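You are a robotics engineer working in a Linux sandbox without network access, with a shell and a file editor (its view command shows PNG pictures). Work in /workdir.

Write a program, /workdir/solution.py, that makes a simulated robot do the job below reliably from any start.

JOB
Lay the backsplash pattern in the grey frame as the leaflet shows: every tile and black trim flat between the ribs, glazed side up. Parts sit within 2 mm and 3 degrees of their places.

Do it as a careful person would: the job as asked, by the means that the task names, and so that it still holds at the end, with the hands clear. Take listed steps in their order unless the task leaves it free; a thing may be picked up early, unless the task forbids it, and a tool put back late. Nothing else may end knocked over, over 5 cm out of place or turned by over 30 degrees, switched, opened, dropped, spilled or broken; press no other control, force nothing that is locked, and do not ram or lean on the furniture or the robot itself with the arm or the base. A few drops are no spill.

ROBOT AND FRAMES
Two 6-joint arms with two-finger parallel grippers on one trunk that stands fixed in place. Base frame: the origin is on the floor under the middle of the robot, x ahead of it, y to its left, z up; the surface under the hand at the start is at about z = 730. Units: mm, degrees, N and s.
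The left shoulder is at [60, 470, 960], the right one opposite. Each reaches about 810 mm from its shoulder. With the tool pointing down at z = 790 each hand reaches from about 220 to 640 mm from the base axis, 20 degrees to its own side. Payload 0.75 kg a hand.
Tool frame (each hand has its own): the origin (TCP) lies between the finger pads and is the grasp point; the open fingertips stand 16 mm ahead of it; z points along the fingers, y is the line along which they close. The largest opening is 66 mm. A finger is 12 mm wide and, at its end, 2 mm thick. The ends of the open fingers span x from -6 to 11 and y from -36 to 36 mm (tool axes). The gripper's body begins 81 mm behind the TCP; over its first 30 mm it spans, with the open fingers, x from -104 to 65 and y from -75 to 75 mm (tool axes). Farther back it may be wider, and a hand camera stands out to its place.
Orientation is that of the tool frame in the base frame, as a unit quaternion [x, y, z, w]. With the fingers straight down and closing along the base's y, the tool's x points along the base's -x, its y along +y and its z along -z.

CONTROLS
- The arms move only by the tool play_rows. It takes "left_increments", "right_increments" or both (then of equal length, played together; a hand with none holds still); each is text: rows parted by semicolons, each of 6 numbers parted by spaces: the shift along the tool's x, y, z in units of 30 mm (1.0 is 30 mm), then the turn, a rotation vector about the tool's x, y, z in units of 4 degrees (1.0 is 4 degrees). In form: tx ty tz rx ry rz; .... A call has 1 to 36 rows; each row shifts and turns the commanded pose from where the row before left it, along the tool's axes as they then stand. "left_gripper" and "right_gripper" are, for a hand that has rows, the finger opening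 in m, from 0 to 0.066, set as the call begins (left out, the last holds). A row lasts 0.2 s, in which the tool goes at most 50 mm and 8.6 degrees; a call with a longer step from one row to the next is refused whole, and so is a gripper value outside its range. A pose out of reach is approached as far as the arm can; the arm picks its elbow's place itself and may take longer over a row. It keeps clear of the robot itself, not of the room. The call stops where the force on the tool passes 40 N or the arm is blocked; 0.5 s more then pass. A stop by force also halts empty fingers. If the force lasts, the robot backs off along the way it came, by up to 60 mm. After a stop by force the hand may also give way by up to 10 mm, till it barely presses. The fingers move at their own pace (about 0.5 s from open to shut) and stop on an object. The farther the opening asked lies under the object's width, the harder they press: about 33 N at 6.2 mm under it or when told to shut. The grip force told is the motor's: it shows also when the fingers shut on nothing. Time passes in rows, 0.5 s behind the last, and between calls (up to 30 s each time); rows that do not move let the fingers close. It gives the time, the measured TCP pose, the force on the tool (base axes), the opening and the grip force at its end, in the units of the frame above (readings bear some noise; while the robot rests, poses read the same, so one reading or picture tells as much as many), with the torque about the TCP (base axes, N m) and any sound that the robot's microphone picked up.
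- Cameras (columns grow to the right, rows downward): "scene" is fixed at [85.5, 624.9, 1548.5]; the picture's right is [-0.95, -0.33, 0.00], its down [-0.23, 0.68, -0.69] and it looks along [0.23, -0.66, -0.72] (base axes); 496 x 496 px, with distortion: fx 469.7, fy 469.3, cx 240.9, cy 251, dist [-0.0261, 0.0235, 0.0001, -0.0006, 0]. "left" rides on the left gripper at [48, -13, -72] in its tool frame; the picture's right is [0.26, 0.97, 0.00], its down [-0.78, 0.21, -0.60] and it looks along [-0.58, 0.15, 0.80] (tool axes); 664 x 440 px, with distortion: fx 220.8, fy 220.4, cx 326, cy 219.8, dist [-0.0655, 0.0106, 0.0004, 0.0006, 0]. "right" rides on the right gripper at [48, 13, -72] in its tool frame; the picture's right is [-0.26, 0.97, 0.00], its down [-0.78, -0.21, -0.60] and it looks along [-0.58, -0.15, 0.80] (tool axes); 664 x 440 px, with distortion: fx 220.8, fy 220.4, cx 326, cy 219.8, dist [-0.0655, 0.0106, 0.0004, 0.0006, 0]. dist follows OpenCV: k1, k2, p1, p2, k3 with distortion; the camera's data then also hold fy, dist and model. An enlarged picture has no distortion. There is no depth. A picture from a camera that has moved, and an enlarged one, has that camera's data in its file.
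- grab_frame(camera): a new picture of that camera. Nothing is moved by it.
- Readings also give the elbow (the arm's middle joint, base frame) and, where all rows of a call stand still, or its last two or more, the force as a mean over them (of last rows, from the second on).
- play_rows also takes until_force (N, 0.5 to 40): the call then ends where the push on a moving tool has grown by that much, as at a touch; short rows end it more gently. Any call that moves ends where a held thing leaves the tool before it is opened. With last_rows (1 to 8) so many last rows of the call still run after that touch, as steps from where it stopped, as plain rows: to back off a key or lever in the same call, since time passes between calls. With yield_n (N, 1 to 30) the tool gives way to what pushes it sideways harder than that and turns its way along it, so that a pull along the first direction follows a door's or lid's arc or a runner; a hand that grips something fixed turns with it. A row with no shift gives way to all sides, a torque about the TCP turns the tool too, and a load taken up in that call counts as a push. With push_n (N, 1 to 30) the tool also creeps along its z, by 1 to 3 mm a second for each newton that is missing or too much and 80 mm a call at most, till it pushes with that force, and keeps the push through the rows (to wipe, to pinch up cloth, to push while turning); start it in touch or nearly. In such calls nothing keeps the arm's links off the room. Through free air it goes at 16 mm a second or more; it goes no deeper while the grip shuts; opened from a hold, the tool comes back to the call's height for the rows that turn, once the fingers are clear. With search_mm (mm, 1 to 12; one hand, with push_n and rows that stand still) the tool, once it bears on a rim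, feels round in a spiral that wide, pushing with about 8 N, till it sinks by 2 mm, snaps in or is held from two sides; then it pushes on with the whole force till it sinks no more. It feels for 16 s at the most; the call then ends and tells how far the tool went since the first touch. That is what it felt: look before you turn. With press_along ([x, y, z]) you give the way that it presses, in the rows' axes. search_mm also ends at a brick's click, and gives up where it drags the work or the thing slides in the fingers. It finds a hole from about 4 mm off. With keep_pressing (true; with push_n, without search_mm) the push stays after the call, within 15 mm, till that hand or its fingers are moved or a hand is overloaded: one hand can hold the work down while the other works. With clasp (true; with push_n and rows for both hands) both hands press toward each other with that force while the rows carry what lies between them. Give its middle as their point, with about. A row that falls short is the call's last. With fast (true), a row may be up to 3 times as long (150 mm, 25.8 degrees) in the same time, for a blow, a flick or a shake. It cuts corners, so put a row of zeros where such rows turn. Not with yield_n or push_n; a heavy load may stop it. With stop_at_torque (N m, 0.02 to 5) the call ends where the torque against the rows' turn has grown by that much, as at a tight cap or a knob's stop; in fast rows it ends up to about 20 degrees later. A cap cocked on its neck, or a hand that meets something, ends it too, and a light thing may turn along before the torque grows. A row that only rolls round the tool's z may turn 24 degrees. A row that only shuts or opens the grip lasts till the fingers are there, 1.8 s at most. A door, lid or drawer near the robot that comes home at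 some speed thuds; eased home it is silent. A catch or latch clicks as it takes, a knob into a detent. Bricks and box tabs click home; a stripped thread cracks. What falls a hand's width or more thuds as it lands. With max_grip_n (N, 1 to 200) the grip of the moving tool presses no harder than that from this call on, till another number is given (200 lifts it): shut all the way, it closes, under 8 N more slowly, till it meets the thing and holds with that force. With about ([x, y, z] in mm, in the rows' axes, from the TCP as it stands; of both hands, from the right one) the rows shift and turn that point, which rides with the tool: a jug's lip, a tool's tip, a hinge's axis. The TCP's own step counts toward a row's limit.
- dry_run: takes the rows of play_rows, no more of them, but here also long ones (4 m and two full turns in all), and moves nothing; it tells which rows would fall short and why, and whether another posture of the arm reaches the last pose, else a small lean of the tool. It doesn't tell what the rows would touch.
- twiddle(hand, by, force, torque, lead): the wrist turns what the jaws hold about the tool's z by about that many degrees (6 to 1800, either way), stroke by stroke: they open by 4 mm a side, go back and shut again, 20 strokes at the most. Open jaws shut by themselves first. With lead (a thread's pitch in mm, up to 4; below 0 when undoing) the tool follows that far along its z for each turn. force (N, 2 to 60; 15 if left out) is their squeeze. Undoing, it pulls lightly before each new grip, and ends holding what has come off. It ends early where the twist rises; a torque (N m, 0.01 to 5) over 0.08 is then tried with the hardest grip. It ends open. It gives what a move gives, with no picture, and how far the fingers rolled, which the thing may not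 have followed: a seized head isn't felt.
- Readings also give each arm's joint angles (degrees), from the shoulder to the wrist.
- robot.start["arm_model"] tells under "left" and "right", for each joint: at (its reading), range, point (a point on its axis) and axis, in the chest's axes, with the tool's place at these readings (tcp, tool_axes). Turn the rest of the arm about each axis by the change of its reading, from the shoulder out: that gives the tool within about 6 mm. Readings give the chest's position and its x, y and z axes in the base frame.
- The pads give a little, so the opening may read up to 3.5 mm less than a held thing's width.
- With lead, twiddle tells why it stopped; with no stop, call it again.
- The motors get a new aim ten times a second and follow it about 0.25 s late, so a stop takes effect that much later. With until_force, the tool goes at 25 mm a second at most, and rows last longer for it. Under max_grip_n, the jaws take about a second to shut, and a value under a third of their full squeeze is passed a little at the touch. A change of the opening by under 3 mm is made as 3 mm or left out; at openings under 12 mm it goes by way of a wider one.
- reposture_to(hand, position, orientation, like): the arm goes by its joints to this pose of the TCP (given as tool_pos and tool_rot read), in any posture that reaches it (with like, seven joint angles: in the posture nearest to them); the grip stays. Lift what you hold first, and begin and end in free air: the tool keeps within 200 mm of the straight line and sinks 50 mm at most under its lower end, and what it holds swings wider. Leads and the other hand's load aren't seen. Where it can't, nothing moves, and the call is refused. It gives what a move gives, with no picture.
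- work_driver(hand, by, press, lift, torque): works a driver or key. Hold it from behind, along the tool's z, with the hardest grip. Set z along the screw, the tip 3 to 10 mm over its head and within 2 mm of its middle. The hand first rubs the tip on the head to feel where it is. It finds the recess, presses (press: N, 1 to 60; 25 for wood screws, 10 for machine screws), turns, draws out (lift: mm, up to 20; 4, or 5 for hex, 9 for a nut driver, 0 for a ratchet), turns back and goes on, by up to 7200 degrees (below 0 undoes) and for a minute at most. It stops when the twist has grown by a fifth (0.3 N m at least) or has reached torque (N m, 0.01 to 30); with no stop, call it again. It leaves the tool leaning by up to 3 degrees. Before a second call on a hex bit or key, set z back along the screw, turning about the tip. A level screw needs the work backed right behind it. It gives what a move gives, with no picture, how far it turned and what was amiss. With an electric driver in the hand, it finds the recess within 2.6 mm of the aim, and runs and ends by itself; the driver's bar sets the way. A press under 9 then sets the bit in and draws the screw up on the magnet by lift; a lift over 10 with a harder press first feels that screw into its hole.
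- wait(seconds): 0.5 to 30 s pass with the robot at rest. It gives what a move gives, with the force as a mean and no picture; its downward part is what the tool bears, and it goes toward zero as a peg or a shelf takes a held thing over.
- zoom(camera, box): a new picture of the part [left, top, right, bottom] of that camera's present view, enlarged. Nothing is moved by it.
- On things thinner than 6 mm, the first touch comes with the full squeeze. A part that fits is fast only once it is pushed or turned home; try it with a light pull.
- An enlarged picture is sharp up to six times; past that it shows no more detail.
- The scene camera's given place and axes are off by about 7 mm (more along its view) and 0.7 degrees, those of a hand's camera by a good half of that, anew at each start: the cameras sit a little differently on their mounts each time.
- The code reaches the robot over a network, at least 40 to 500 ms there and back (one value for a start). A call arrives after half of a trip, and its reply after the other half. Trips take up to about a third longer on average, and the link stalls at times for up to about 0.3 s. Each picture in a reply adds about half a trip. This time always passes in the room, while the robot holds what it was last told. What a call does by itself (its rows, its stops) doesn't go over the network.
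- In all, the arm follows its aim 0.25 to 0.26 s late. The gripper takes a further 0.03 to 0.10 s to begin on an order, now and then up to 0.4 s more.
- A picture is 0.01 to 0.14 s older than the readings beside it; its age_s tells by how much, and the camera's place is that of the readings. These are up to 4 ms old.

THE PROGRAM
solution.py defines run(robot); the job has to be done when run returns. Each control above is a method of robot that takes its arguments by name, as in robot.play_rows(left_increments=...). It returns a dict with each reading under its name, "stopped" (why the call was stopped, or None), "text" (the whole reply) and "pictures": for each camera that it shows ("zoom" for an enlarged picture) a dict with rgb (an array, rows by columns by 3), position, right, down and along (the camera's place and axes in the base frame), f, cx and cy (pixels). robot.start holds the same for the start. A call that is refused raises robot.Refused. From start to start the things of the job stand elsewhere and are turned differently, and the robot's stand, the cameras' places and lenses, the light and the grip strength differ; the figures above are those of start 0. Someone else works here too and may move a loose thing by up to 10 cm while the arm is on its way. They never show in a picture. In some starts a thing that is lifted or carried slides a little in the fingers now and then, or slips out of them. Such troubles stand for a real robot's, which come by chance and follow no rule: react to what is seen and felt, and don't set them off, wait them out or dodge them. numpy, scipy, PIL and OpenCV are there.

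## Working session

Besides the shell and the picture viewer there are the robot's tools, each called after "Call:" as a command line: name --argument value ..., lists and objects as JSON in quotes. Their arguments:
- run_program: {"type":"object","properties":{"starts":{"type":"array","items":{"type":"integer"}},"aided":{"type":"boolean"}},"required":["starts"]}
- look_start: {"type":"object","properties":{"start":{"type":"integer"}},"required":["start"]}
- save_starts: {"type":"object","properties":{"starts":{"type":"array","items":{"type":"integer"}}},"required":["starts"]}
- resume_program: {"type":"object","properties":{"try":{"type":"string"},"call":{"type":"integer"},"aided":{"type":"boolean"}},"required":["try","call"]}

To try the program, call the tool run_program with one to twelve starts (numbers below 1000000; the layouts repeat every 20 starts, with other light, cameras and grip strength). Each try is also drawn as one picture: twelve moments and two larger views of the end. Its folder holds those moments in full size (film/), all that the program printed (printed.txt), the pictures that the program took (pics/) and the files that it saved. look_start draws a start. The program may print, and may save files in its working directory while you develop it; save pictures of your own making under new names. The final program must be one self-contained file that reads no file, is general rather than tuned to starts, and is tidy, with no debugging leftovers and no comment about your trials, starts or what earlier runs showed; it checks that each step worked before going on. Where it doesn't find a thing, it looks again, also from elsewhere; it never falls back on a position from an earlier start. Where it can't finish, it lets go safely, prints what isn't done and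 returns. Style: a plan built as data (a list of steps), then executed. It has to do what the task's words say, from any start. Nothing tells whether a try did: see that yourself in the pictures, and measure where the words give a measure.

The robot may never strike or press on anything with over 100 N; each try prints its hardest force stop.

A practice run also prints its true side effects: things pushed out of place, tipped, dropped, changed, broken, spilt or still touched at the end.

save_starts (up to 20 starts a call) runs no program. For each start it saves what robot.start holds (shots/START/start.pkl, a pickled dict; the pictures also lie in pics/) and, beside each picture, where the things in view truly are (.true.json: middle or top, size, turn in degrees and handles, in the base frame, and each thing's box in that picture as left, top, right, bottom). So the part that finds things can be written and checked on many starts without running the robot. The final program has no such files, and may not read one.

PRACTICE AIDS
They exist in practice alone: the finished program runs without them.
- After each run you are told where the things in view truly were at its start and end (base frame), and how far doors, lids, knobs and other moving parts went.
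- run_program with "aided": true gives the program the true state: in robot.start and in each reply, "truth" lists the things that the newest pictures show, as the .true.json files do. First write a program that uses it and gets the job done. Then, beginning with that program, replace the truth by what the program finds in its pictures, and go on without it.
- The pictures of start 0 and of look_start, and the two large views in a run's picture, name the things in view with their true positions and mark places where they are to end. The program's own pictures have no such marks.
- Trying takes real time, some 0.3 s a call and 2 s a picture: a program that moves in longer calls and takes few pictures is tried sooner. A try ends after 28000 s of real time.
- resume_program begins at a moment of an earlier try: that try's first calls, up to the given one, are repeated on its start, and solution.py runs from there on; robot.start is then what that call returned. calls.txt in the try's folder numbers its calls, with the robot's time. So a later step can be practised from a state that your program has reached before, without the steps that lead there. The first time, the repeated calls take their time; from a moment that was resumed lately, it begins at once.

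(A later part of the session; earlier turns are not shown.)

Call:
run_program --starts '[2037,2049,2034,2052,2053,2055,2056,2058,2059,2060,2067,2070]' --aided true

```text
start 2037: the program ran to its end; ended at 1489 s after 872 calls; force stops 0; side effects: none; picture: runs/039_start2037/film.png
truly, at the start (base frame, mm): setting frame middle [555.0, 40.0, 750.0], turned -90.0 degrees; long tile middle [505.0, 279.0, 748.0], turned 3.0 degrees; long tile middle [505.0, 445.0, 748.0], turned -2.0 degrees; long tile middle [623.0, 362.0, 748.0], turned 0.0 degrees; long tile middle [387.0, 279.0, 748.0], turned 2.0 degrees; square tile middle [564.0, -278.0, 748.0], turned -171.0 degrees; long tile middle [505.0, 362.0, 748.0], turned 3.0 degrees; long tile middle [623.0, 279.0, 748.0], turned -2.0 degrees; long tile middle [387.0, 362.0, 748.0], turned 0.0 degrees; long tile middle [623.0, 445.0, 748.0], turned 2.0 degrees; square tile middle [468.0, -375.0, 748.0], turned -43.0 degrees; square tile middle [367.0, -294.0, 748.0], turned 127.0 degrees; square tile middle [545.0, -365.0, 748.0], turned -92.0 degrees; square tile middle [645.0, -278.0, 748.0], turned -98.0 degrees; square tile middle [385.0, -365.0, 748.0], turned -88.0 degrees; square tile middle [625.0, -365.0, 748.0], turned -93.0 degrees
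truly, at the end (base frame, mm): setting frame middle [554.0, 40.0, 750.0], turned -90.0 degrees; long tile middle [579.0, 135.0, 760.0], turned -90.0 degrees; long tile middle [506.0, 160.0, 760.0], turned 0.0 degrees; long tile middle [554.0, -80.0, 760.0], turned 179.0 degrees; long tile middle [482.0, -56.0, 760.0], turned -90.0 degrees; square tile middle [531.0, -33.0, 760.0], turned 180.0 degrees; long tile middle [483.0, 88.0, 760.0], turned -90.0 degrees; long tile middle [554.0, 64.0, 760.0], turned 0.0 degrees; long tile middle [507.0, 16.0, 760.0], turned 179.0 degrees; long tile middle [578.0, -9.0, 760.0], turned -91.0 degrees; square tile middle [531.0, 112.0, 760.0], turned 89.0 degrees; square tile middle [626.0, 63.0, 760.0], turned 180.0 degrees; square tile middle [626.0, 112.0, 760.0], turned 0.0 degrees; square tile middle [626.0, -80.0, 760.0], turned -90.0 degrees; square tile middle [626.0, 160.0, 760.0], turned 0.0 degrees; square tile middle [626.0, -32.0, 760.0], turned -90.0 degrees
calls 872 s 1962

start 2049: the program ran to its end; ended at 1542 s after 862 calls; force stops 0; side effects: none; picture: runs/039_start2049/film.png
truly, at the start (base frame, mm): setting frame middle [505.0, 40.0, 750.0], turned -90.0 degrees; long tile middle [455.0, 279.0, 748.0], turned 3.0 degrees; long tile middle [455.0, 445.0, 748.0], turned -2.0 degrees; long tile middle [573.0, 362.0, 748.0], turned 0.0 degrees; long tile middle [337.0, 279.0, 748.0], turned 2.0 degrees; square tile middle [495.0, -285.0, 748.0], turned -93.0 degrees; long tile middle [455.0, 362.0, 748.0], turned 3.0 degrees; long tile middle [589.0, 280.0, 748.0], turned -167.0 degrees; long tile middle [337.0, 362.0, 748.0], turned 0.0 degrees; long tile middle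 [581.0, 442.0, 748.0], turned -32.0 degrees; square tile middle [415.0, -365.0, 748.0], turned -93.0 degrees; square tile middle [335.0, -285.0, 748.0], turned -87.0 degrees; square tile middle [495.0, -365.0, 748.0], turned -92.0 degrees; square tile middle [575.0, -285.0, 748.0], turned -90.0 degrees; square tile middle [335.0, -365.0, 748.0], turned -88.0 degrees; square tile middle [575.0, -365.0, 748.0], turned -93.0 degrees
truly, at the end (base frame, mm): setting frame middle [505.0, 40.0, 750.0], turned -90.0 degrees; long tile middle [528.0, 136.0, 760.0], turned -90.0 degrees; long tile middle [457.0, 160.0, 760.0], turned 0.0 degrees; long tile middle [505.0, 64.0, 760.0], turned 0.0 degrees; long tile middle [432.0, -56.0, 760.0], turned -90.0 degrees; square tile middle [481.0, 111.0, 760.0], turned -1.0 degrees; long tile middle [433.0, 88.0, 760.0], turned -90.0 degrees; long tile middle [457.0, 16.0, 760.0], turned 180.0 degrees; long tile middle [504.0, -81.0, 760.0], turned 180.0 degrees; long tile middle [528.0, -9.0, 760.0], turned -90.0 degrees; square tile middle [481.0, -33.0, 760.0], turned 0.0 degrees; square tile middle [576.0, 160.0, 760.0], turned -90.0 degrees; square tile middle [576.0, 112.0, 760.0], turned 0.0 degrees; square tile middle [576.0, 15.0, 760.0], turned -90.0 degrees; square tile middle [576.0, -81.0, 760.0], turned -90.0 degrees; square tile middle [576.0, -33.0, 760.0], turned -90.0 degrees
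calls 862 s 1995

start 2034: the program ran to its end; ended at 1538 s after 1023 calls; force stops 0; side effects: none; picture: runs/039_start2034/film.png
truly, at the start (base frame, mm): setting frame middle [505.0, 40.0, 750.0], turned -90.0 degrees; long tile middle [455.0, 279.0, 748.0], turned 3.0 degrees; long tile middle [455.0, 445.0, 748.0], turned -2.0 degrees; long tile middle [573.0, 362.0, 748.0], turned 0.0 degrees; long tile middle [337.0, 279.0, 748.0], turned 2.0 degrees; square tile middle [495.0, -285.0, 748.0], turned -93.0 degrees; long tile middle [455.0, 362.0, 748.0], turned 3.0 degrees; long tile middle [573.0, 279.0, 748.0], turned -2.0 degrees; long tile middle [337.0, 362.0, 748.0], turned 0.0 degrees; long tile middle [573.0, 445.0, 748.0], turned 2.0 degrees; square tile middle [415.0, -365.0, 748.0], turned -93.0 degrees; square tile middle [335.0, -285.0, 748.0], turned -87.0 degrees; square tile middle [495.0, -365.0, 748.0], turned -92.0 degrees; square tile middle [575.0, -285.0, 748.0], turned -90.0 degrees; square tile middle [331.0, -378.0, 748.0], turned -144.0 degrees; square tile middle [575.0, -365.0, 748.0], turned -93.0 degrees
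truly, at the end (base frame, mm): setting frame middle [512.0, 78.0, 750.0], turned -90.0 degrees; long tile middle [440.0, -18.0, 760.0], turned -90.0 degrees; long tile middle [464.0, 54.0, 760.0], turned 0.0 degrees; long tile middle [465.0, 198.0, 760.0], turned 0.0 degrees; long tile middle [537.0, 30.0, 760.0], turned -90.0 degrees; square tile middle [488.0, 6.0, 760.0], turned 0.0 degrees; long tile middle [441.0, 126.0, 760.0], turned -90.0 degrees; long tile middle [512.0, 102.0, 760.0], turned 0.0 degrees; long tile middle [512.0, -42.0, 760.0], turned 180.0 degrees; long tile middle [537.0, 173.0, 760.0], turned -91.0 degrees; square tile middle [489.0, 150.0, 760.0], turned 0.0 degrees; square tile middle [584.0, 101.0, 760.0], turned 0.0 degrees; square tile middle [585.0, 150.0, 760.0], turned 0.0 degrees; square tile middle [583.0, -42.0, 760.0], turned -90.0 degrees; square tile middle [584.0, 197.0, 760.0], turned -90.0 degrees; square tile middle [584.0, 5.0, 760.0], turned -90.0 degrees
calls 1023 s 2139

start 2052: the program ran to its end; ended at 1270 s after 818 calls; force stops 0; side effects: none; picture: runs/039_start2052/film.png
truly, at the start (base frame, mm): setting frame middle [455.0, -10.0, 750.0], turned -90.0 degrees; long tile middle [405.0, 229.0, 748.0], turned 3.0 degrees; long tile middle [405.0, 395.0, 748.0], turned -2.0 degrees; long tile middle [523.0, 312.0, 748.0], turned 0.0 degrees; long tile middle [287.0, 229.0, 748.0], turned 2.0 degrees; square tile middle [451.0, -329.0, 748.0], turned -106.0 degrees; long tile middle [405.0, 312.0, 748.0], turned 3.0 degrees; long tile middle [537.0, 221.0, 748.0], turned -159.0 degrees; long tile middle [287.0, 312.0, 748.0], turned 0.0 degrees; long tile middle [523.0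, 395.0, 748.0], turned 2.0 degrees; square tile middle [365.0, -415.0, 748.0], turned -93.0 degrees; square tile middle [277.0, -351.0, 748.0], turned -99.0 degrees; square tile middle [445.0, -415.0, 748.0], turned -92.0 degrees; square tile middle [543.0, -344.0, 748.0], turned 177.0 degrees; square tile middle [285.0, -415.0, 748.0], turned -88.0 degrees; square tile middle [533.0, -425.0, 748.0], turned -158.0 degrees
truly, at the end (base frame, mm): setting frame middle [455.0, -10.0, 750.0], turned -90.0 degrees; long tile middle [383.0, 38.0, 760.0], turned -90.0 degrees; long tile middle [407.0, 110.0, 760.0], turned 0.0 degrees; long tile middle [455.0, 14.0, 760.0], turned 0.0 degrees; long tile middle [383.0, -106.0, 760.0], turned -90.0 degrees; square tile middle [431.0, 62.0, 760.0], turned 0.0 degrees; long tile middle [479.0, -58.0, 760.0], turned -90.0 degrees; long tile middle [455.0, -130.0, 760.0], turned 0.0 degrees; long tile middle [407.0, -34.0, 760.0], turned 179.0 degrees; long tile middle [479.0, 86.0, 760.0], turned -90.0 degrees; square tile middle [431.0, -82.0, 760.0], turned 0.0 degrees; square tile middle [527.0, 110.0, 760.0], turned -90.0 degrees; square tile middle [527.0, -82.0, 760.0], turned -90.0 degrees; square tile middle [527.0, 14.0, 760.0], turned -91.0 degrees; square tile middle [527.0, -130.0, 760.0], turned 0.0 degrees; square tile middle [527.0, 62.0, 760.0], turned -91.0 degrees
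calls 818 s 1774

start 2053: the program ran to its end; ended at 1349 s after 919 calls; force stops 0; side effects: none; picture: runs/039_start2053/film.png
truly, at the start (base frame, mm): setting frame middle [555.0, 40.0, 750.0], turned -90.0 degrees; long tile middle [505.0, 279.0, 748.0], turned 3.0 degrees; long tile middle [505.0, 445.0, 748.0], turned -2.0 degrees; long tile middle [623.0, 362.0, 748.0], turned 0.0 degrees; long tile middle [387.0, 279.0, 748.0], turned 2.0 degrees; square tile middle [545.0, -285.0, 748.0], turned -93.0 degrees; long tile middle [505.0, 362.0, 748.0], turned 3.0 degrees; long tile middle [623.0, 279.0, 748.0], turned -2.0 degrees; long tile middle [387.0, 362.0, 748.0], turned 0.0 degrees; long tile middle [605.0, 452.0, 748.0], turned -71.0 degrees; square tile middle [464.0, -378.0, 748.0], turned -155.0 degrees; square tile middle [385.0, -285.0, 748.0], turned -87.0 degrees; square tile middle [545.0, -365.0, 748.0], turned -92.0 degrees; square tile middle [625.0, -285.0, 748.0], turned -90.0 degrees; square tile middle [385.0, -365.0, 748.0], turned -88.0 degrees; square tile middle [614.0, -383.0, 748.0], turned -72.0 degrees
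truly, at the end (base frame, mm): setting frame middle [555.0, 40.0, 750.0], turned -90.0 degrees; long tile middle [579.0, 136.0, 760.0], turned -90.0 degrees; long tile middle [555.0, 65.0, 760.0], turned 0.0 degrees; long tile middle [555.0, -80.0, 760.0], turned 179.0 degrees; long tile middle [579.0, -8.0, 760.0], turned -90.0 degrees; square tile middle [531.0, -32.0, 760.0], turned -90.0 degrees; long tile middle [483.0, 88.0, 760.0], turned -90.0 degrees; long tile middle [507.0, 16.0, 760.0], turned 0.0 degrees; long tile middle [507.0, 160.0, 760.0], turned 1.0 degrees; long tile middle [483.0, -56.0, 760.0], turned -90.0 degrees; square tile middle [531.0, 112.0, 760.0], turned 0.0 degrees; square tile middle [626.0, 16.0, 760.0], turned 0.0 degrees; square tile middle [626.0, 112.0, 760.0], turned 0.0 degrees; square tile middle [627.0, -80.0, 760.0], turned 180.0 degrees; square tile middle [626.0, 64.0, 760.0], turned 0.0 degrees; square tile middle [627.0, -32.0, 760.0], turned -89.0 degrees
calls 919 s 1880

start 2055: the program ran to its end; ended at 1319 s after 857 calls; force stops 0; side effects: none; picture: runs/039_start2055/film.png
truly, at the start (base frame, mm): setting frame middle [405.0, 40.0, 750.0], turned -90.0 degrees; long tile middle [355.0, 279.0, 748.0], turned 3.0 degrees; long tile middle [355.0, 445.0, 748.0], turned -2.0 degrees; long tile middle [473.0, 362.0, 748.0], turned 0.0 degrees; long tile middle [227.0, 294.0, 748.0], turned -172.0 degrees; square tile middle [395.0, -285.0, 748.0], turned -93.0 degrees; long tile middle [355.0, 362.0, 748.0], turned 3.0 degrees; long tile middle [473.0, 279.0, 748.0], turned -2.0 degrees; long tile middle [243.0, 375.0, 748.0], turned -18.0 degrees; long tile middle [473.0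, 445.0, 748.0], turned 2.0 degrees; square tile middle [315.0, -365.0, 748.0], turned -93.0 degrees; square tile middle [235.0, -285.0, 748.0], turned -87.0 degrees; square tile middle [395.0, -365.0, 748.0], turned -92.0 degrees; square tile middle [475.0, -285.0, 748.0], turned -90.0 degrees; square tile middle [235.0, -365.0, 748.0], turned -88.0 degrees; square tile middle [475.0, -365.0, 748.0], turned -93.0 degrees
truly, at the end (base frame, mm): setting frame middle [405.0, 40.0, 750.0], turned -90.0 degrees; long tile middle [333.0, -56.0, 760.0], turned -90.0 degrees; long tile middle [357.0, 16.0, 760.0], turned 0.0 degrees; long tile middle [357.0, 160.0, 760.0], turned 0.0 degrees; long tile middle [429.0, 136.0, 760.0], turned 90.0 degrees; square tile middle [381.0, 112.0, 760.0], turned 0.0 degrees; long tile middle [429.0, -8.0, 760.0], turned -90.0 degrees; long tile middle [405.0, 64.0, 760.0], turned 0.0 degrees; long tile middle [405.0, -80.0, 760.0], turned 180.0 degrees; long tile middle [333.0, 88.0, 760.0], turned -90.0 degrees; square tile middle [381.0, -32.0, 760.0], turned -1.0 degrees; square tile middle [477.0, 160.0, 760.0], turned 0.0 degrees; square tile middle [477.0, 16.0, 760.0], turned 0.0 degrees; square tile middle [477.0, -80.0, 760.0], turned 0.0 degrees; square tile middle [477.0, -32.0, 760.0], turned -91.0 degrees; long trim middle [509.0, 40.0, 764.0], turned -90.0 degrees
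calls 857 s 1770

start 2056: the program ran to its end; ended at 1373 s after 754 calls; force stops 0; side effects: none; picture: runs/039_start2056/film.png
truly, at the start (base frame, mm): setting frame middle [455.0, 40.0, 750.0], turned -90.0 degrees; long tile middle [405.0, 279.0, 748.0], turned 3.0 degrees; long tile middle [405.0, 445.0, 748.0], turned -2.0 degrees; long tile middle [523.0, 362.0, 748.0], turned 0.0 degrees; long tile middle [287.0, 279.0, 748.0], turned 2.0 degrees; square tile middle [445.0, -285.0, 748.0], turned -93.0 degrees; long tile middle [405.0, 362.0, 748.0], turned 3.0 degrees; long tile middle [530.0, 289.0, 748.0], turned 171.0 degrees; long tile middle [287.0, 362.0, 748.0], turned 0.0 degrees; long tile middle [523.0, 445.0, 748.0], turned 2.0 degrees; square tile middle [365.0, -365.0, 748.0], turned -93.0 degrees; square tile middle [285.0, -285.0, 748.0], turned -87.0 degrees; square tile middle [445.0, -365.0, 748.0], turned -92.0 degrees; square tile middle [525.0, -285.0, 748.0], turned -90.0 degrees; square tile middle [285.0, -365.0, 748.0], turned -88.0 degrees; square tile middle [525.0, -365.0, 748.0], turned -93.0 degrees
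truly, at the end (base frame, mm): setting frame middle [456.0, 39.0, 750.0], turned -90.0 degrees; long tile middle [384.0, 86.0, 760.0], turned -90.0 degrees; long tile middle [408.0, 15.0, 760.0], turned 0.0 degrees; long tile middle [408.0, 159.0, 760.0], turned 0.0 degrees; long tile middle [384.0, -57.0, 760.0], turned -90.0 degrees; square tile middle [432.0, 111.0, 760.0], turned 0.0 degrees; long tile middle [480.0, -9.0, 760.0], turned -90.0 degrees; long tile middle [456.0, 63.0, 760.0], turned -180.0 degrees; long tile middle [456.0, -81.0, 760.0], turned 179.0 degrees; long tile middle [480.0, 134.0, 760.0], turned -90.0 degrees; square tile middle [432.0, -33.0, 760.0], turned -90.0 degrees; square tile middle [528.0, 159.0, 760.0], turned -89.0 degrees; square tile middle [528.0, 110.0, 760.0], turned -90.0 degrees; square tile middle [528.0, 15.0, 760.0], turned 0.0 degrees; square tile middle [528.0, -81.0, 760.0], turned -90.0 degrees; square tile middle [528.0, -33.0, 760.0], turned -90.0 degrees
calls 754 s 1853

start 2058: the program ran to its end; ended at 1098 s after 736 calls; force stops 0; side effects: none; picture: runs/039_start2058/film.png
truly, at the start (base frame, mm): setting frame middle [505.0, -10.0, 750.0], turned -90.0 degrees; long tile middle [455.0, 229.0, 748.0], turned 3.0 degrees; long tile middle [450.0, 382.0, 748.0], turned -2.0 degrees; long tile middle [573.0, 312.0, 748.0], turned 0.0 degrees; long tile middle [337.0, 229.0, 748.0], turned 2.0 degrees; square tile middle [495.0, -335.0, 748.0], turned -93.0 degrees; long tile middle [455.0, 312.0, 748.0], turned 3.0 degrees; long tile middle [573.0, 229.0, 748.0], turned -2.0 degrees; long tile middle [337.0, 312.0, 748.0], turned 0.0 degrees; long tile middle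 [573.0, 395.0, 748.0], turned 2.0 degrees; square tile middle [415.0, -415.0, 748.0], turned -93.0 degrees; square tile middle [335.0, -335.0, 748.0], turned -87.0 degrees; square tile middle [495.0, -415.0, 748.0], turned -92.0 degrees; square tile middle [557.0, -319.0, 748.0], turned -11.0 degrees; square tile middle [335.0, -415.0, 748.0], turned -88.0 degrees; square tile middle [575.0, -415.0, 748.0], turned -93.0 degrees
truly, at the end (base frame, mm): setting frame middle [505.0, -10.0, 750.0], turned -90.0 degrees; long tile middle [433.0, 38.0, 760.0], turned -90.0 degrees; long tile middle [457.0, -34.0, 760.0], turned 180.0 degrees; long tile middle [457.0, 110.0, 760.0], turned 0.0 degrees; long tile middle [433.0, -106.0, 760.0], turned -90.0 degrees; square tile middle [481.0, 62.0, 760.0], turned 0.0 degrees; long tile middle [529.0, -58.0, 760.0], turned -90.0 degrees; long tile middle [505.0, 14.0, 760.0], turned 0.0 degrees; long tile middle [505.0, -130.0, 760.0], turned 180.0 degrees; long tile middle [529.0, 86.0, 760.0], turned -90.0 degrees; square tile middle [481.0, -82.0, 760.0], turned -90.0 degrees; square tile middle [577.0, 109.0, 760.0], turned 0.0 degrees; square tile middle [576.0, 62.0, 760.0], turned 0.0 degrees; square tile middle [576.0, 14.0, 760.0], turned 0.0 degrees; square tile middle [576.0, -130.0, 760.0], turned -90.0 degrees; square tile middle [576.0, -82.0, 760.0], turned -90.0 degrees
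calls 736 s 1579

start 2059: the program ran to its end; ended at 1264 s after 785 calls; force stops 0; side effects: none; picture: runs/039_start2059/film.png
truly, at the start (base frame, mm): setting frame middle [505.0, -10.0, 750.0], turned -90.0 degrees; long tile middle [455.0, 229.0, 748.0], turned 3.0 degrees; long tile middle [455.0, 395.0, 748.0], turned -2.0 degrees; long tile middle [573.0, 312.0, 748.0], turned 0.0 degrees; long tile middle [337.0, 229.0, 748.0], turned 2.0 degrees; square tile middle [498.0, -327.0, 748.0], turned 67.0 degrees; long tile middle [455.0, 312.0, 748.0], turned 3.0 degrees; long tile middle [573.0, 229.0, 748.0], turned -2.0 degrees; long tile middle [337.0, 312.0, 748.0], turned 0.0 degrees; long tile middle [573.0, 410.0, 748.0], turned 82.0 degrees; square tile middle [415.0, -415.0, 748.0], turned -93.0 degrees; square tile middle [350.0, -322.0, 748.0], turned 70.0 degrees; square tile middle [495.0, -415.0, 748.0], turned -92.0 degrees; square tile middle [575.0, -335.0, 748.0], turned -90.0 degrees; square tile middle [335.0, -415.0, 748.0], turned -88.0 degrees; square tile middle [575.0, -415.0, 748.0], turned -93.0 degrees
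truly, at the end (base frame, mm): setting frame middle [505.0, -10.0, 750.0], turned -90.0 degrees; long tile middle [529.0, 86.0, 760.0], turned -90.0 degrees; long tile middle [457.0, -34.0, 760.0], turned 180.0 degrees; long tile middle [457.0, 110.0, 760.0], turned 0.0 degrees; long tile middle [529.0, -58.0, 760.0], turned -90.0 degrees; square tile middle [481.0, 62.0, 760.0], turned 180.0 degrees; long tile middle [433.0, 38.0, 760.0], turned -90.0 degrees; long tile middle [505.0, -130.0, 760.0], turned 180.0 degrees; long tile middle [505.0, 14.0, 760.0], turned 0.0 degrees; long tile middle [433.0, -106.0, 760.0], turned -90.0 degrees; square tile middle [481.0, -82.0, 760.0], turned -90.0 degrees; square tile middle [577.0, 110.0, 760.0], turned 180.0 degrees; square tile middle [577.0, 62.0, 760.0], turned -1.0 degrees; square tile middle [577.0, 14.0, 760.0], turned -90.0 degrees; square tile middle [577.0, -130.0, 760.0], turned -90.0 degrees; square tile middle [577.0, -82.0, 760.0], turned -90.0 degrees
calls 785 s 1727

start 2060: the program ran to its end; ended at 1129 s after 693 calls; force stops 0; side effects: none; picture: runs/039_start2060/film.png
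truly, at the start (base frame, mm): setting frame middle [405.0, -60.0, 750.0], turned -90.0 degrees; long tile middle [355.0, 179.0, 748.0], turned 3.0 degrees; long tile middle [355.0, 345.0, 748.0], turned -2.0 degrees; long tile middle [473.0, 262.0, 748.0], turned 0.0 degrees; long tile middle [237.0, 179.0, 748.0], turned 2.0 degrees; square tile middle [396.0, -371.0, 748.0], turned -119.0 degrees; long tile middle [355.0, 262.0, 748.0], turned 3.0 degrees; long tile middle [473.0, 179.0, 748.0], turned -2.0 degrees; long tile middle [237.0, 262.0, 748.0], turned 0.0 degrees; long tile middle [473.0, 345.0, 748.0], turned 2.0 degrees; square tile middle [315.0, -465.0, 748.0], turned -93.0 degrees; square tile middle [235.0, -385.0, 748.0], turned -87.0 degrees; square tile middle [395.0, -465.0, 748.0], turned -92.0 degrees; square tile middle [485.0, -373.0, 748.0], turned 118.0 degrees; square tile middle [235.0, -465.0, 748.0], turned -88.0 degrees; square tile middle [475.0, -465.0, 748.0], turned -93.0 degrees
truly, at the end (base frame, mm): setting frame middle [405.0, -60.0, 750.0], turned -90.0 degrees; long tile middle [334.0, -12.0, 760.0], turned -90.0 degrees; long tile middle [358.0, -84.0, 760.0], turned -180.0 degrees; long tile middle [357.0, 60.0, 760.0], turned 0.0 degrees; long tile middle [333.0, -156.0, 760.0], turned 90.0 degrees; square tile middle [381.0, -131.0, 760.0], turned 0.0 degrees; long tile middle [429.0, -108.0, 760.0], turned -90.0 degrees; long tile middle [405.0, -36.0, 760.0], turned 0.0 degrees; long tile middle [405.0, -180.0, 760.0], turned 180.0 degrees; long tile middle [430.0, 36.0, 760.0], turned -90.0 degrees; square tile middle [382.0, 12.0, 760.0], turned 0.0 degrees; square tile middle [477.0, -179.0, 760.0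], turned 0.0 degrees; square tile middle [477.0, 12.0, 760.0], turned 0.0 degrees; square tile middle [477.0, -36.0, 760.0], turned 89.0 degrees; square tile middle [478.0, -84.0, 760.0], turned 0.0 degrees; square tile middle [477.0, -132.0, 760.0], turned 0.0 degrees
calls 693 s 1562

start 2067: the program ran to its end; ended at 1187 s after 810 calls; force stops 0; side effects: none; picture: runs/039_start2067/film.png
truly, at the start (base frame, mm): setting frame middle [555.0, 90.0, 750.0], turned -90.0 degrees; long tile middle [505.0, 329.0, 748.0], turned 3.0 degrees; long tile middle [505.0, 495.0, 748.0], turned -2.0 degrees; long tile middle [623.0, 412.0, 748.0], turned 0.0 degrees; long tile middle [387.0, 329.0, 748.0], turned 2.0 degrees; square tile middle [545.0, -235.0, 748.0], turned -93.0 degrees; long tile middle [505.0, 412.0, 748.0], turned 3.0 degrees; long tile middle [623.0, 329.0, 748.0], turned -2.0 degrees; long tile middle [387.0, 412.0, 748.0], turned 0.0 degrees; long tile middle [623.0, 495.0, 748.0], turned 2.0 degrees; square tile middle [465.0, -315.0, 748.0], turned -93.0 degrees; square tile middle [370.0, -230.0, 748.0], turned -27.0 degrees; square tile middle [545.0, -315.0, 748.0], turned -92.0 degrees; square tile middle [625.0, -235.0, 748.0], turned -90.0 degrees; square tile middle [385.0, -315.0, 748.0], turned -88.0 degrees; square tile middle [625.0, -315.0, 748.0], turned -93.0 degrees
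truly, at the end (base frame, mm): setting frame middle [554.0, 90.0, 750.0], turned -90.0 degrees; long tile middle [578.0, 187.0, 760.0], turned -90.0 degrees; long tile middle [554.0, -30.0, 760.0], turned 180.0 degrees; long tile middle [554.0, 114.0, 760.0], turned 0.0 degrees; long tile middle [482.0, -5.0, 760.0], turned -90.0 degrees; square tile middle [530.0, 19.0, 760.0], turned 0.0 degrees; long tile middle [482.0, 139.0, 760.0], turned -90.0 degrees; long tile middle [506.0, 66.0, 760.0], turned 0.0 degrees; long tile middle [507.0, 210.0, 760.0], turned 0.0 degrees; long tile middle [578.0, 42.0, 760.0], turned -90.0 degrees; square tile middle [531.0, 162.0, 760.0], turned 0.0 degrees; square tile middle [625.0, 66.0, 760.0], turned 0.0 degrees; square tile middle [626.0, 18.0, 760.0], turned -1.0 degrees; square tile middle [625.0, -30.0, 760.0], turned -90.0 degrees; square tile middle [626.0, 114.0, 760.0], turned 0.0 degrees; square tile middle [626.0, 163.0, 760.0], turned 0.0 degrees
calls 810 s 1697

start 2070: the program ran to its end; ended at 1168 s after 791 calls; force stops 0; side effects: none; picture: runs/039_start2070/film.png
truly, at the start (base frame, mm): setting frame middle [412.0, 82.0, 750.0], turned -85.0 degrees; long tile middle [355.0, 329.0, 748.0], turned 3.0 degrees; long tile middle [355.0, 495.0, 748.0], turned -2.0 degrees; long tile middle [473.0, 412.0, 748.0], turned 0.0 degrees; long tile middle [237.0, 329.0, 748.0], turned 2.0 degrees; square tile middle [395.0, -235.0, 748.0], turned -93.0 degrees; long tile middle [355.0, 412.0, 748.0], turned 3.0 degrees; long tile middle [473.0, 329.0, 748.0], turned -2.0 degrees; long tile middle [237.0, 412.0, 748.0], turned 0.0 degrees; long tile middle [468.0, 514.0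, 748.0], turned 125.0 degrees; square tile middle [315.0, -315.0, 748.0], turned -93.0 degrees; square tile middle [235.0, -235.0, 748.0], turned -87.0 degrees; square tile middle [395.0, -315.0, 748.0], turned -92.0 degrees; square tile middle [475.0, -235.0, 748.0], turned -90.0 degrees; square tile middle [231.0, -327.0, 748.0], turned 109.0 degrees; square tile middle [475.0, -315.0, 748.0], turned -93.0 degrees
truly, at the end (base frame, mm): setting frame middle [412.0, 82.0, 750.0], turned -85.0 degrees; long tile middle [440.0, 36.0, 760.0], turned -85.0 degrees; long tile middle [367.0, 54.0, 760.0], turned 5.0 degrees; long tile middle [355.0, 197.0, 760.0], turned 5.0 degrees; long tile middle [428.0, 179.0, 760.0], turned -85.0 degrees; square tile middle [382.0, 152.0, 760.0], turned -86.0 degrees; long tile middle [337.0, 124.0, 760.0], turned -86.0 degrees; long tile middle [410.0, 106.0, 760.0], turned 5.0 degrees; long tile middle [422.0, -38.0, 760.0], turned -175.0 degrees; long tile middle [349.0, -19.0, 760.0], turned 95.0 degrees; square tile middle [395.0, 8.0, 760.0], turned -85.0 degrees; square tile middle [482.0, 112.0, 760.0], turned -85.0 degrees; square tile middle [478.0, 159.0, 760.0], turned -85.0 degrees; square tile middle [493.0, -31.0, 760.0], turned -85.0 degrees; square tile middle [474.0, 207.0, 760.0], turned 95.0 degrees; square tile middle [489.0, 16.0, 760.0], turned -85.0 degrees
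calls 791 s 1624
```

```bash
cd /workdir/dev && python3 dig.py 039 2>&1 | tail -150
```

```text
== 039_start2034 ['calls 1023 real s 2139 robot s 1538.2'] ['checkpoint 17 call 1021']
   blue square r1c6 lay:r@89 shove:r@118
   green long r2c3 lay:l@307 <the fingers did not come down beside the part> put_down:l@333 lay:l@353
   white long r4c2 lay:l@484 SLIP! <slip> lay:l@505
   yellow square r3c5 lay:r@580 shove:l@632 shove:l@653
   white long r4c5 lay:l@735 <the fingers did not come down beside the part> put_down:l@762 lay:l@782
== 039_start2037 ['calls 872 real s 1962 robot s 1489.3'] ['checkpoint 17 call 870']
   blue square r1c4 put_down:r@47 <the part is no longer where it was seen> put_down:r@62 lay:l@76
   white long r4c2 lay:l@435 shove:l@460
== 039_start2049 ['calls 862 real s 1995 robot s 1541.6'] ['checkpoint 17 call 860']
   blue square r1c3 put_down:r@83 SLIP! <slip> put_down:r@108 lay:l@124
   green long r3c1 lay:l@346 SLIP! <slip> lay:l@368
   far trim lay:l@558 lay:l@586 shove:r@610
   left trim put_down:r@623 lay:l@641 SLIP! <slip> stand_up:l@665 lay:l@693 shove:l@718
== 039_start2052 ['calls 818 real s 1774 robot s 1269.7'] ['checkpoint 17 call 816']
   blue square r1c4 lay:r@54 SLIP! <slip> lay:r@75
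   blue square r1c1 put_down:r@150 SLIP! <slip> put_down:r@173 lay:l@189
   white long r4c2 lay:l@336 SLIP! <slip>
   white long r4c5 lay:l@490 SLIP! <slip> lay:l@516
   far trim lay:r@540 lay:r@581 shove:l@603
   right trim lay:r@668 SLIP! <slip> lay:r@694 shove:r@716
== 039_start2053 ['calls 919 real s 1880 robot s 1349.3'] ['checkpoint 17 call 917']
   blue square r1c6 lay:r@145 <the part is no longer where it was seen> lay:r@163 SLIP! <slip> shove:r@186 lay:r@198
   green long r3c1 lay:l@395 SLIP! <slip> lay:l@416
   far trim lay:l@635 shove:l@673 shove:l@693 shove:l@707
== 039_start2055 ['calls 857 real s 1770 robot s 1319.3'] ['checkpoint 17 call 855']
   white square r1c2 put_down:r@197 lay:l@213 <the fingers did not come down beside the part> lay:l@241
   blue square r1c1 put_down:r@264 lay:l@281 <the fingers did not come down beside the part> lay:l@309
== 039_start2056 ['calls 754 real s 1853 robot s 1373.0'] ['checkpoint 17 call 752']
== 039_start2058 ['calls 736 real s 1579 robot s 1098.4'] ['checkpoint 17 call 734']
== 039_start2059 ['calls 785 real s 1727 robot s 1264.2'] ['checkpoint 17 call 783']
   white long r2c4 lay:l@363 shove:r@399
== 039_start2060 ['calls 693 real s 1562 robot s 1129.2'] ['checkpoint 17 call 691']
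== 039_start2067 ['calls 810 real s 1697 robot s 1186.9'] ['checkpoint 17 call 808']
== 039_start2070 ['calls 791 real s 1624 robot s 1167.8'] ['checkpoint 17 call 789']
   blue square r1c3 put_down:r@122 <the fingers did not come down beside the part> put_down:r@142 lay:l@164
   blue square r1c1 put_down:r@238 <the fingers did not come down beside the part> put_down:r@269 lay:l@287
```

```bash
cd /workdir/dev && cat fin.py; cat mk.sh; wc -l src/*; ls /workdir/runs | tail -15
```

```text
# builds the final file from the sources
import glob,re,ast
s=''.join(open(f).read() for f in sorted(glob.glob('/workdir/dev/src/[0-9]*.py')))
s='\n'.join(l for l in s.split('\n') if not l.endswith('# DEV'))
s=s.replace('def look(self, arm, tag="")','def look(self, arm)').replace('def look(self, tag="", at_part=True)','def look(self, at_part=True)')
s=s.replace('self.cell.look(self.arm, tag)','self.cell.look(self.arm)')
s=re.sub(r'\.look\(([\w.]+), "\w+"\)',r'.look(\1)',s)
s=re.sub(r'\.look\("\w+", ',r'.look(',s)
s=re.sub(r'\.look\("\w+"\)',r'.look()',s)
s=s.replace('''        view = View(arm, self.robot.grab_frame(camera=arm.side)["pictures"][arm.side])
        return view''','''        return View(arm, self.robot.grab_frame(camera=arm.side)["pictures"][arm.side])''')
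s=s.replace('''    for number, (name, action, arguments) in enumerate(PLAN):''','''    for number, (name, action, arguments) in enumerate(PLAN):''')
s=re.sub(r'\n{4,}','\n\n\n',s)
s=re.sub(r'([^\n])\n\n(def |class |@dataclass|# ------)',r'\1\n\n\n\2',s)
s=re.sub(r'(# -{20,}[^\n]*)\n\n\n',r'\1\n\n',s)
s=s.rstrip('\n')+'\n'
ast.parse(s)
assert 'say(' not in s and 'DEV' not in s and 'tag' not in re.sub(r'stage','',s), [l for l in s.split('\n') if 'say(' in l or 'tag' in l.replace('stage','')]
import sys
open(sys.argv[1] if len(sys.argv)>1 else '/workdir/solution.py','w').write(s)
print(len(s.split('\n')),'lines; long:',[i+1 for i,l in enumerate(s.split('\n')) if len(l)>120])
#!/bin/sh
# dev build: sources + harness + experiment
cd /workdir/dev; cat src/[0-9]*.py dbg.py "$@" > ../solution.py; python3 -c "import ast;ast.parse(open('../solution.py').read())"
    18 src/00_head.py
    72 src/10_geom.py
    62 src/15_job.py
   225 src/20_arm.py
   279 src/30_view.py
    30 src/40_world.py
   262 src/45_parts.py
   113 src/47_frame.py
   410 src/50_plan.py
   232 src/60_cell.py
   300 src/70_hand.py
    65 src/80_run.py
  2068 total
038_start2046
038_start2049
038_start2051
039_start2034
039_start2037
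039_start2049
039_start2052
039_start2053
039_start2055
039_start2056
039_start2058
039_start2059
039_start2060
039_start2067
039_start2070
```

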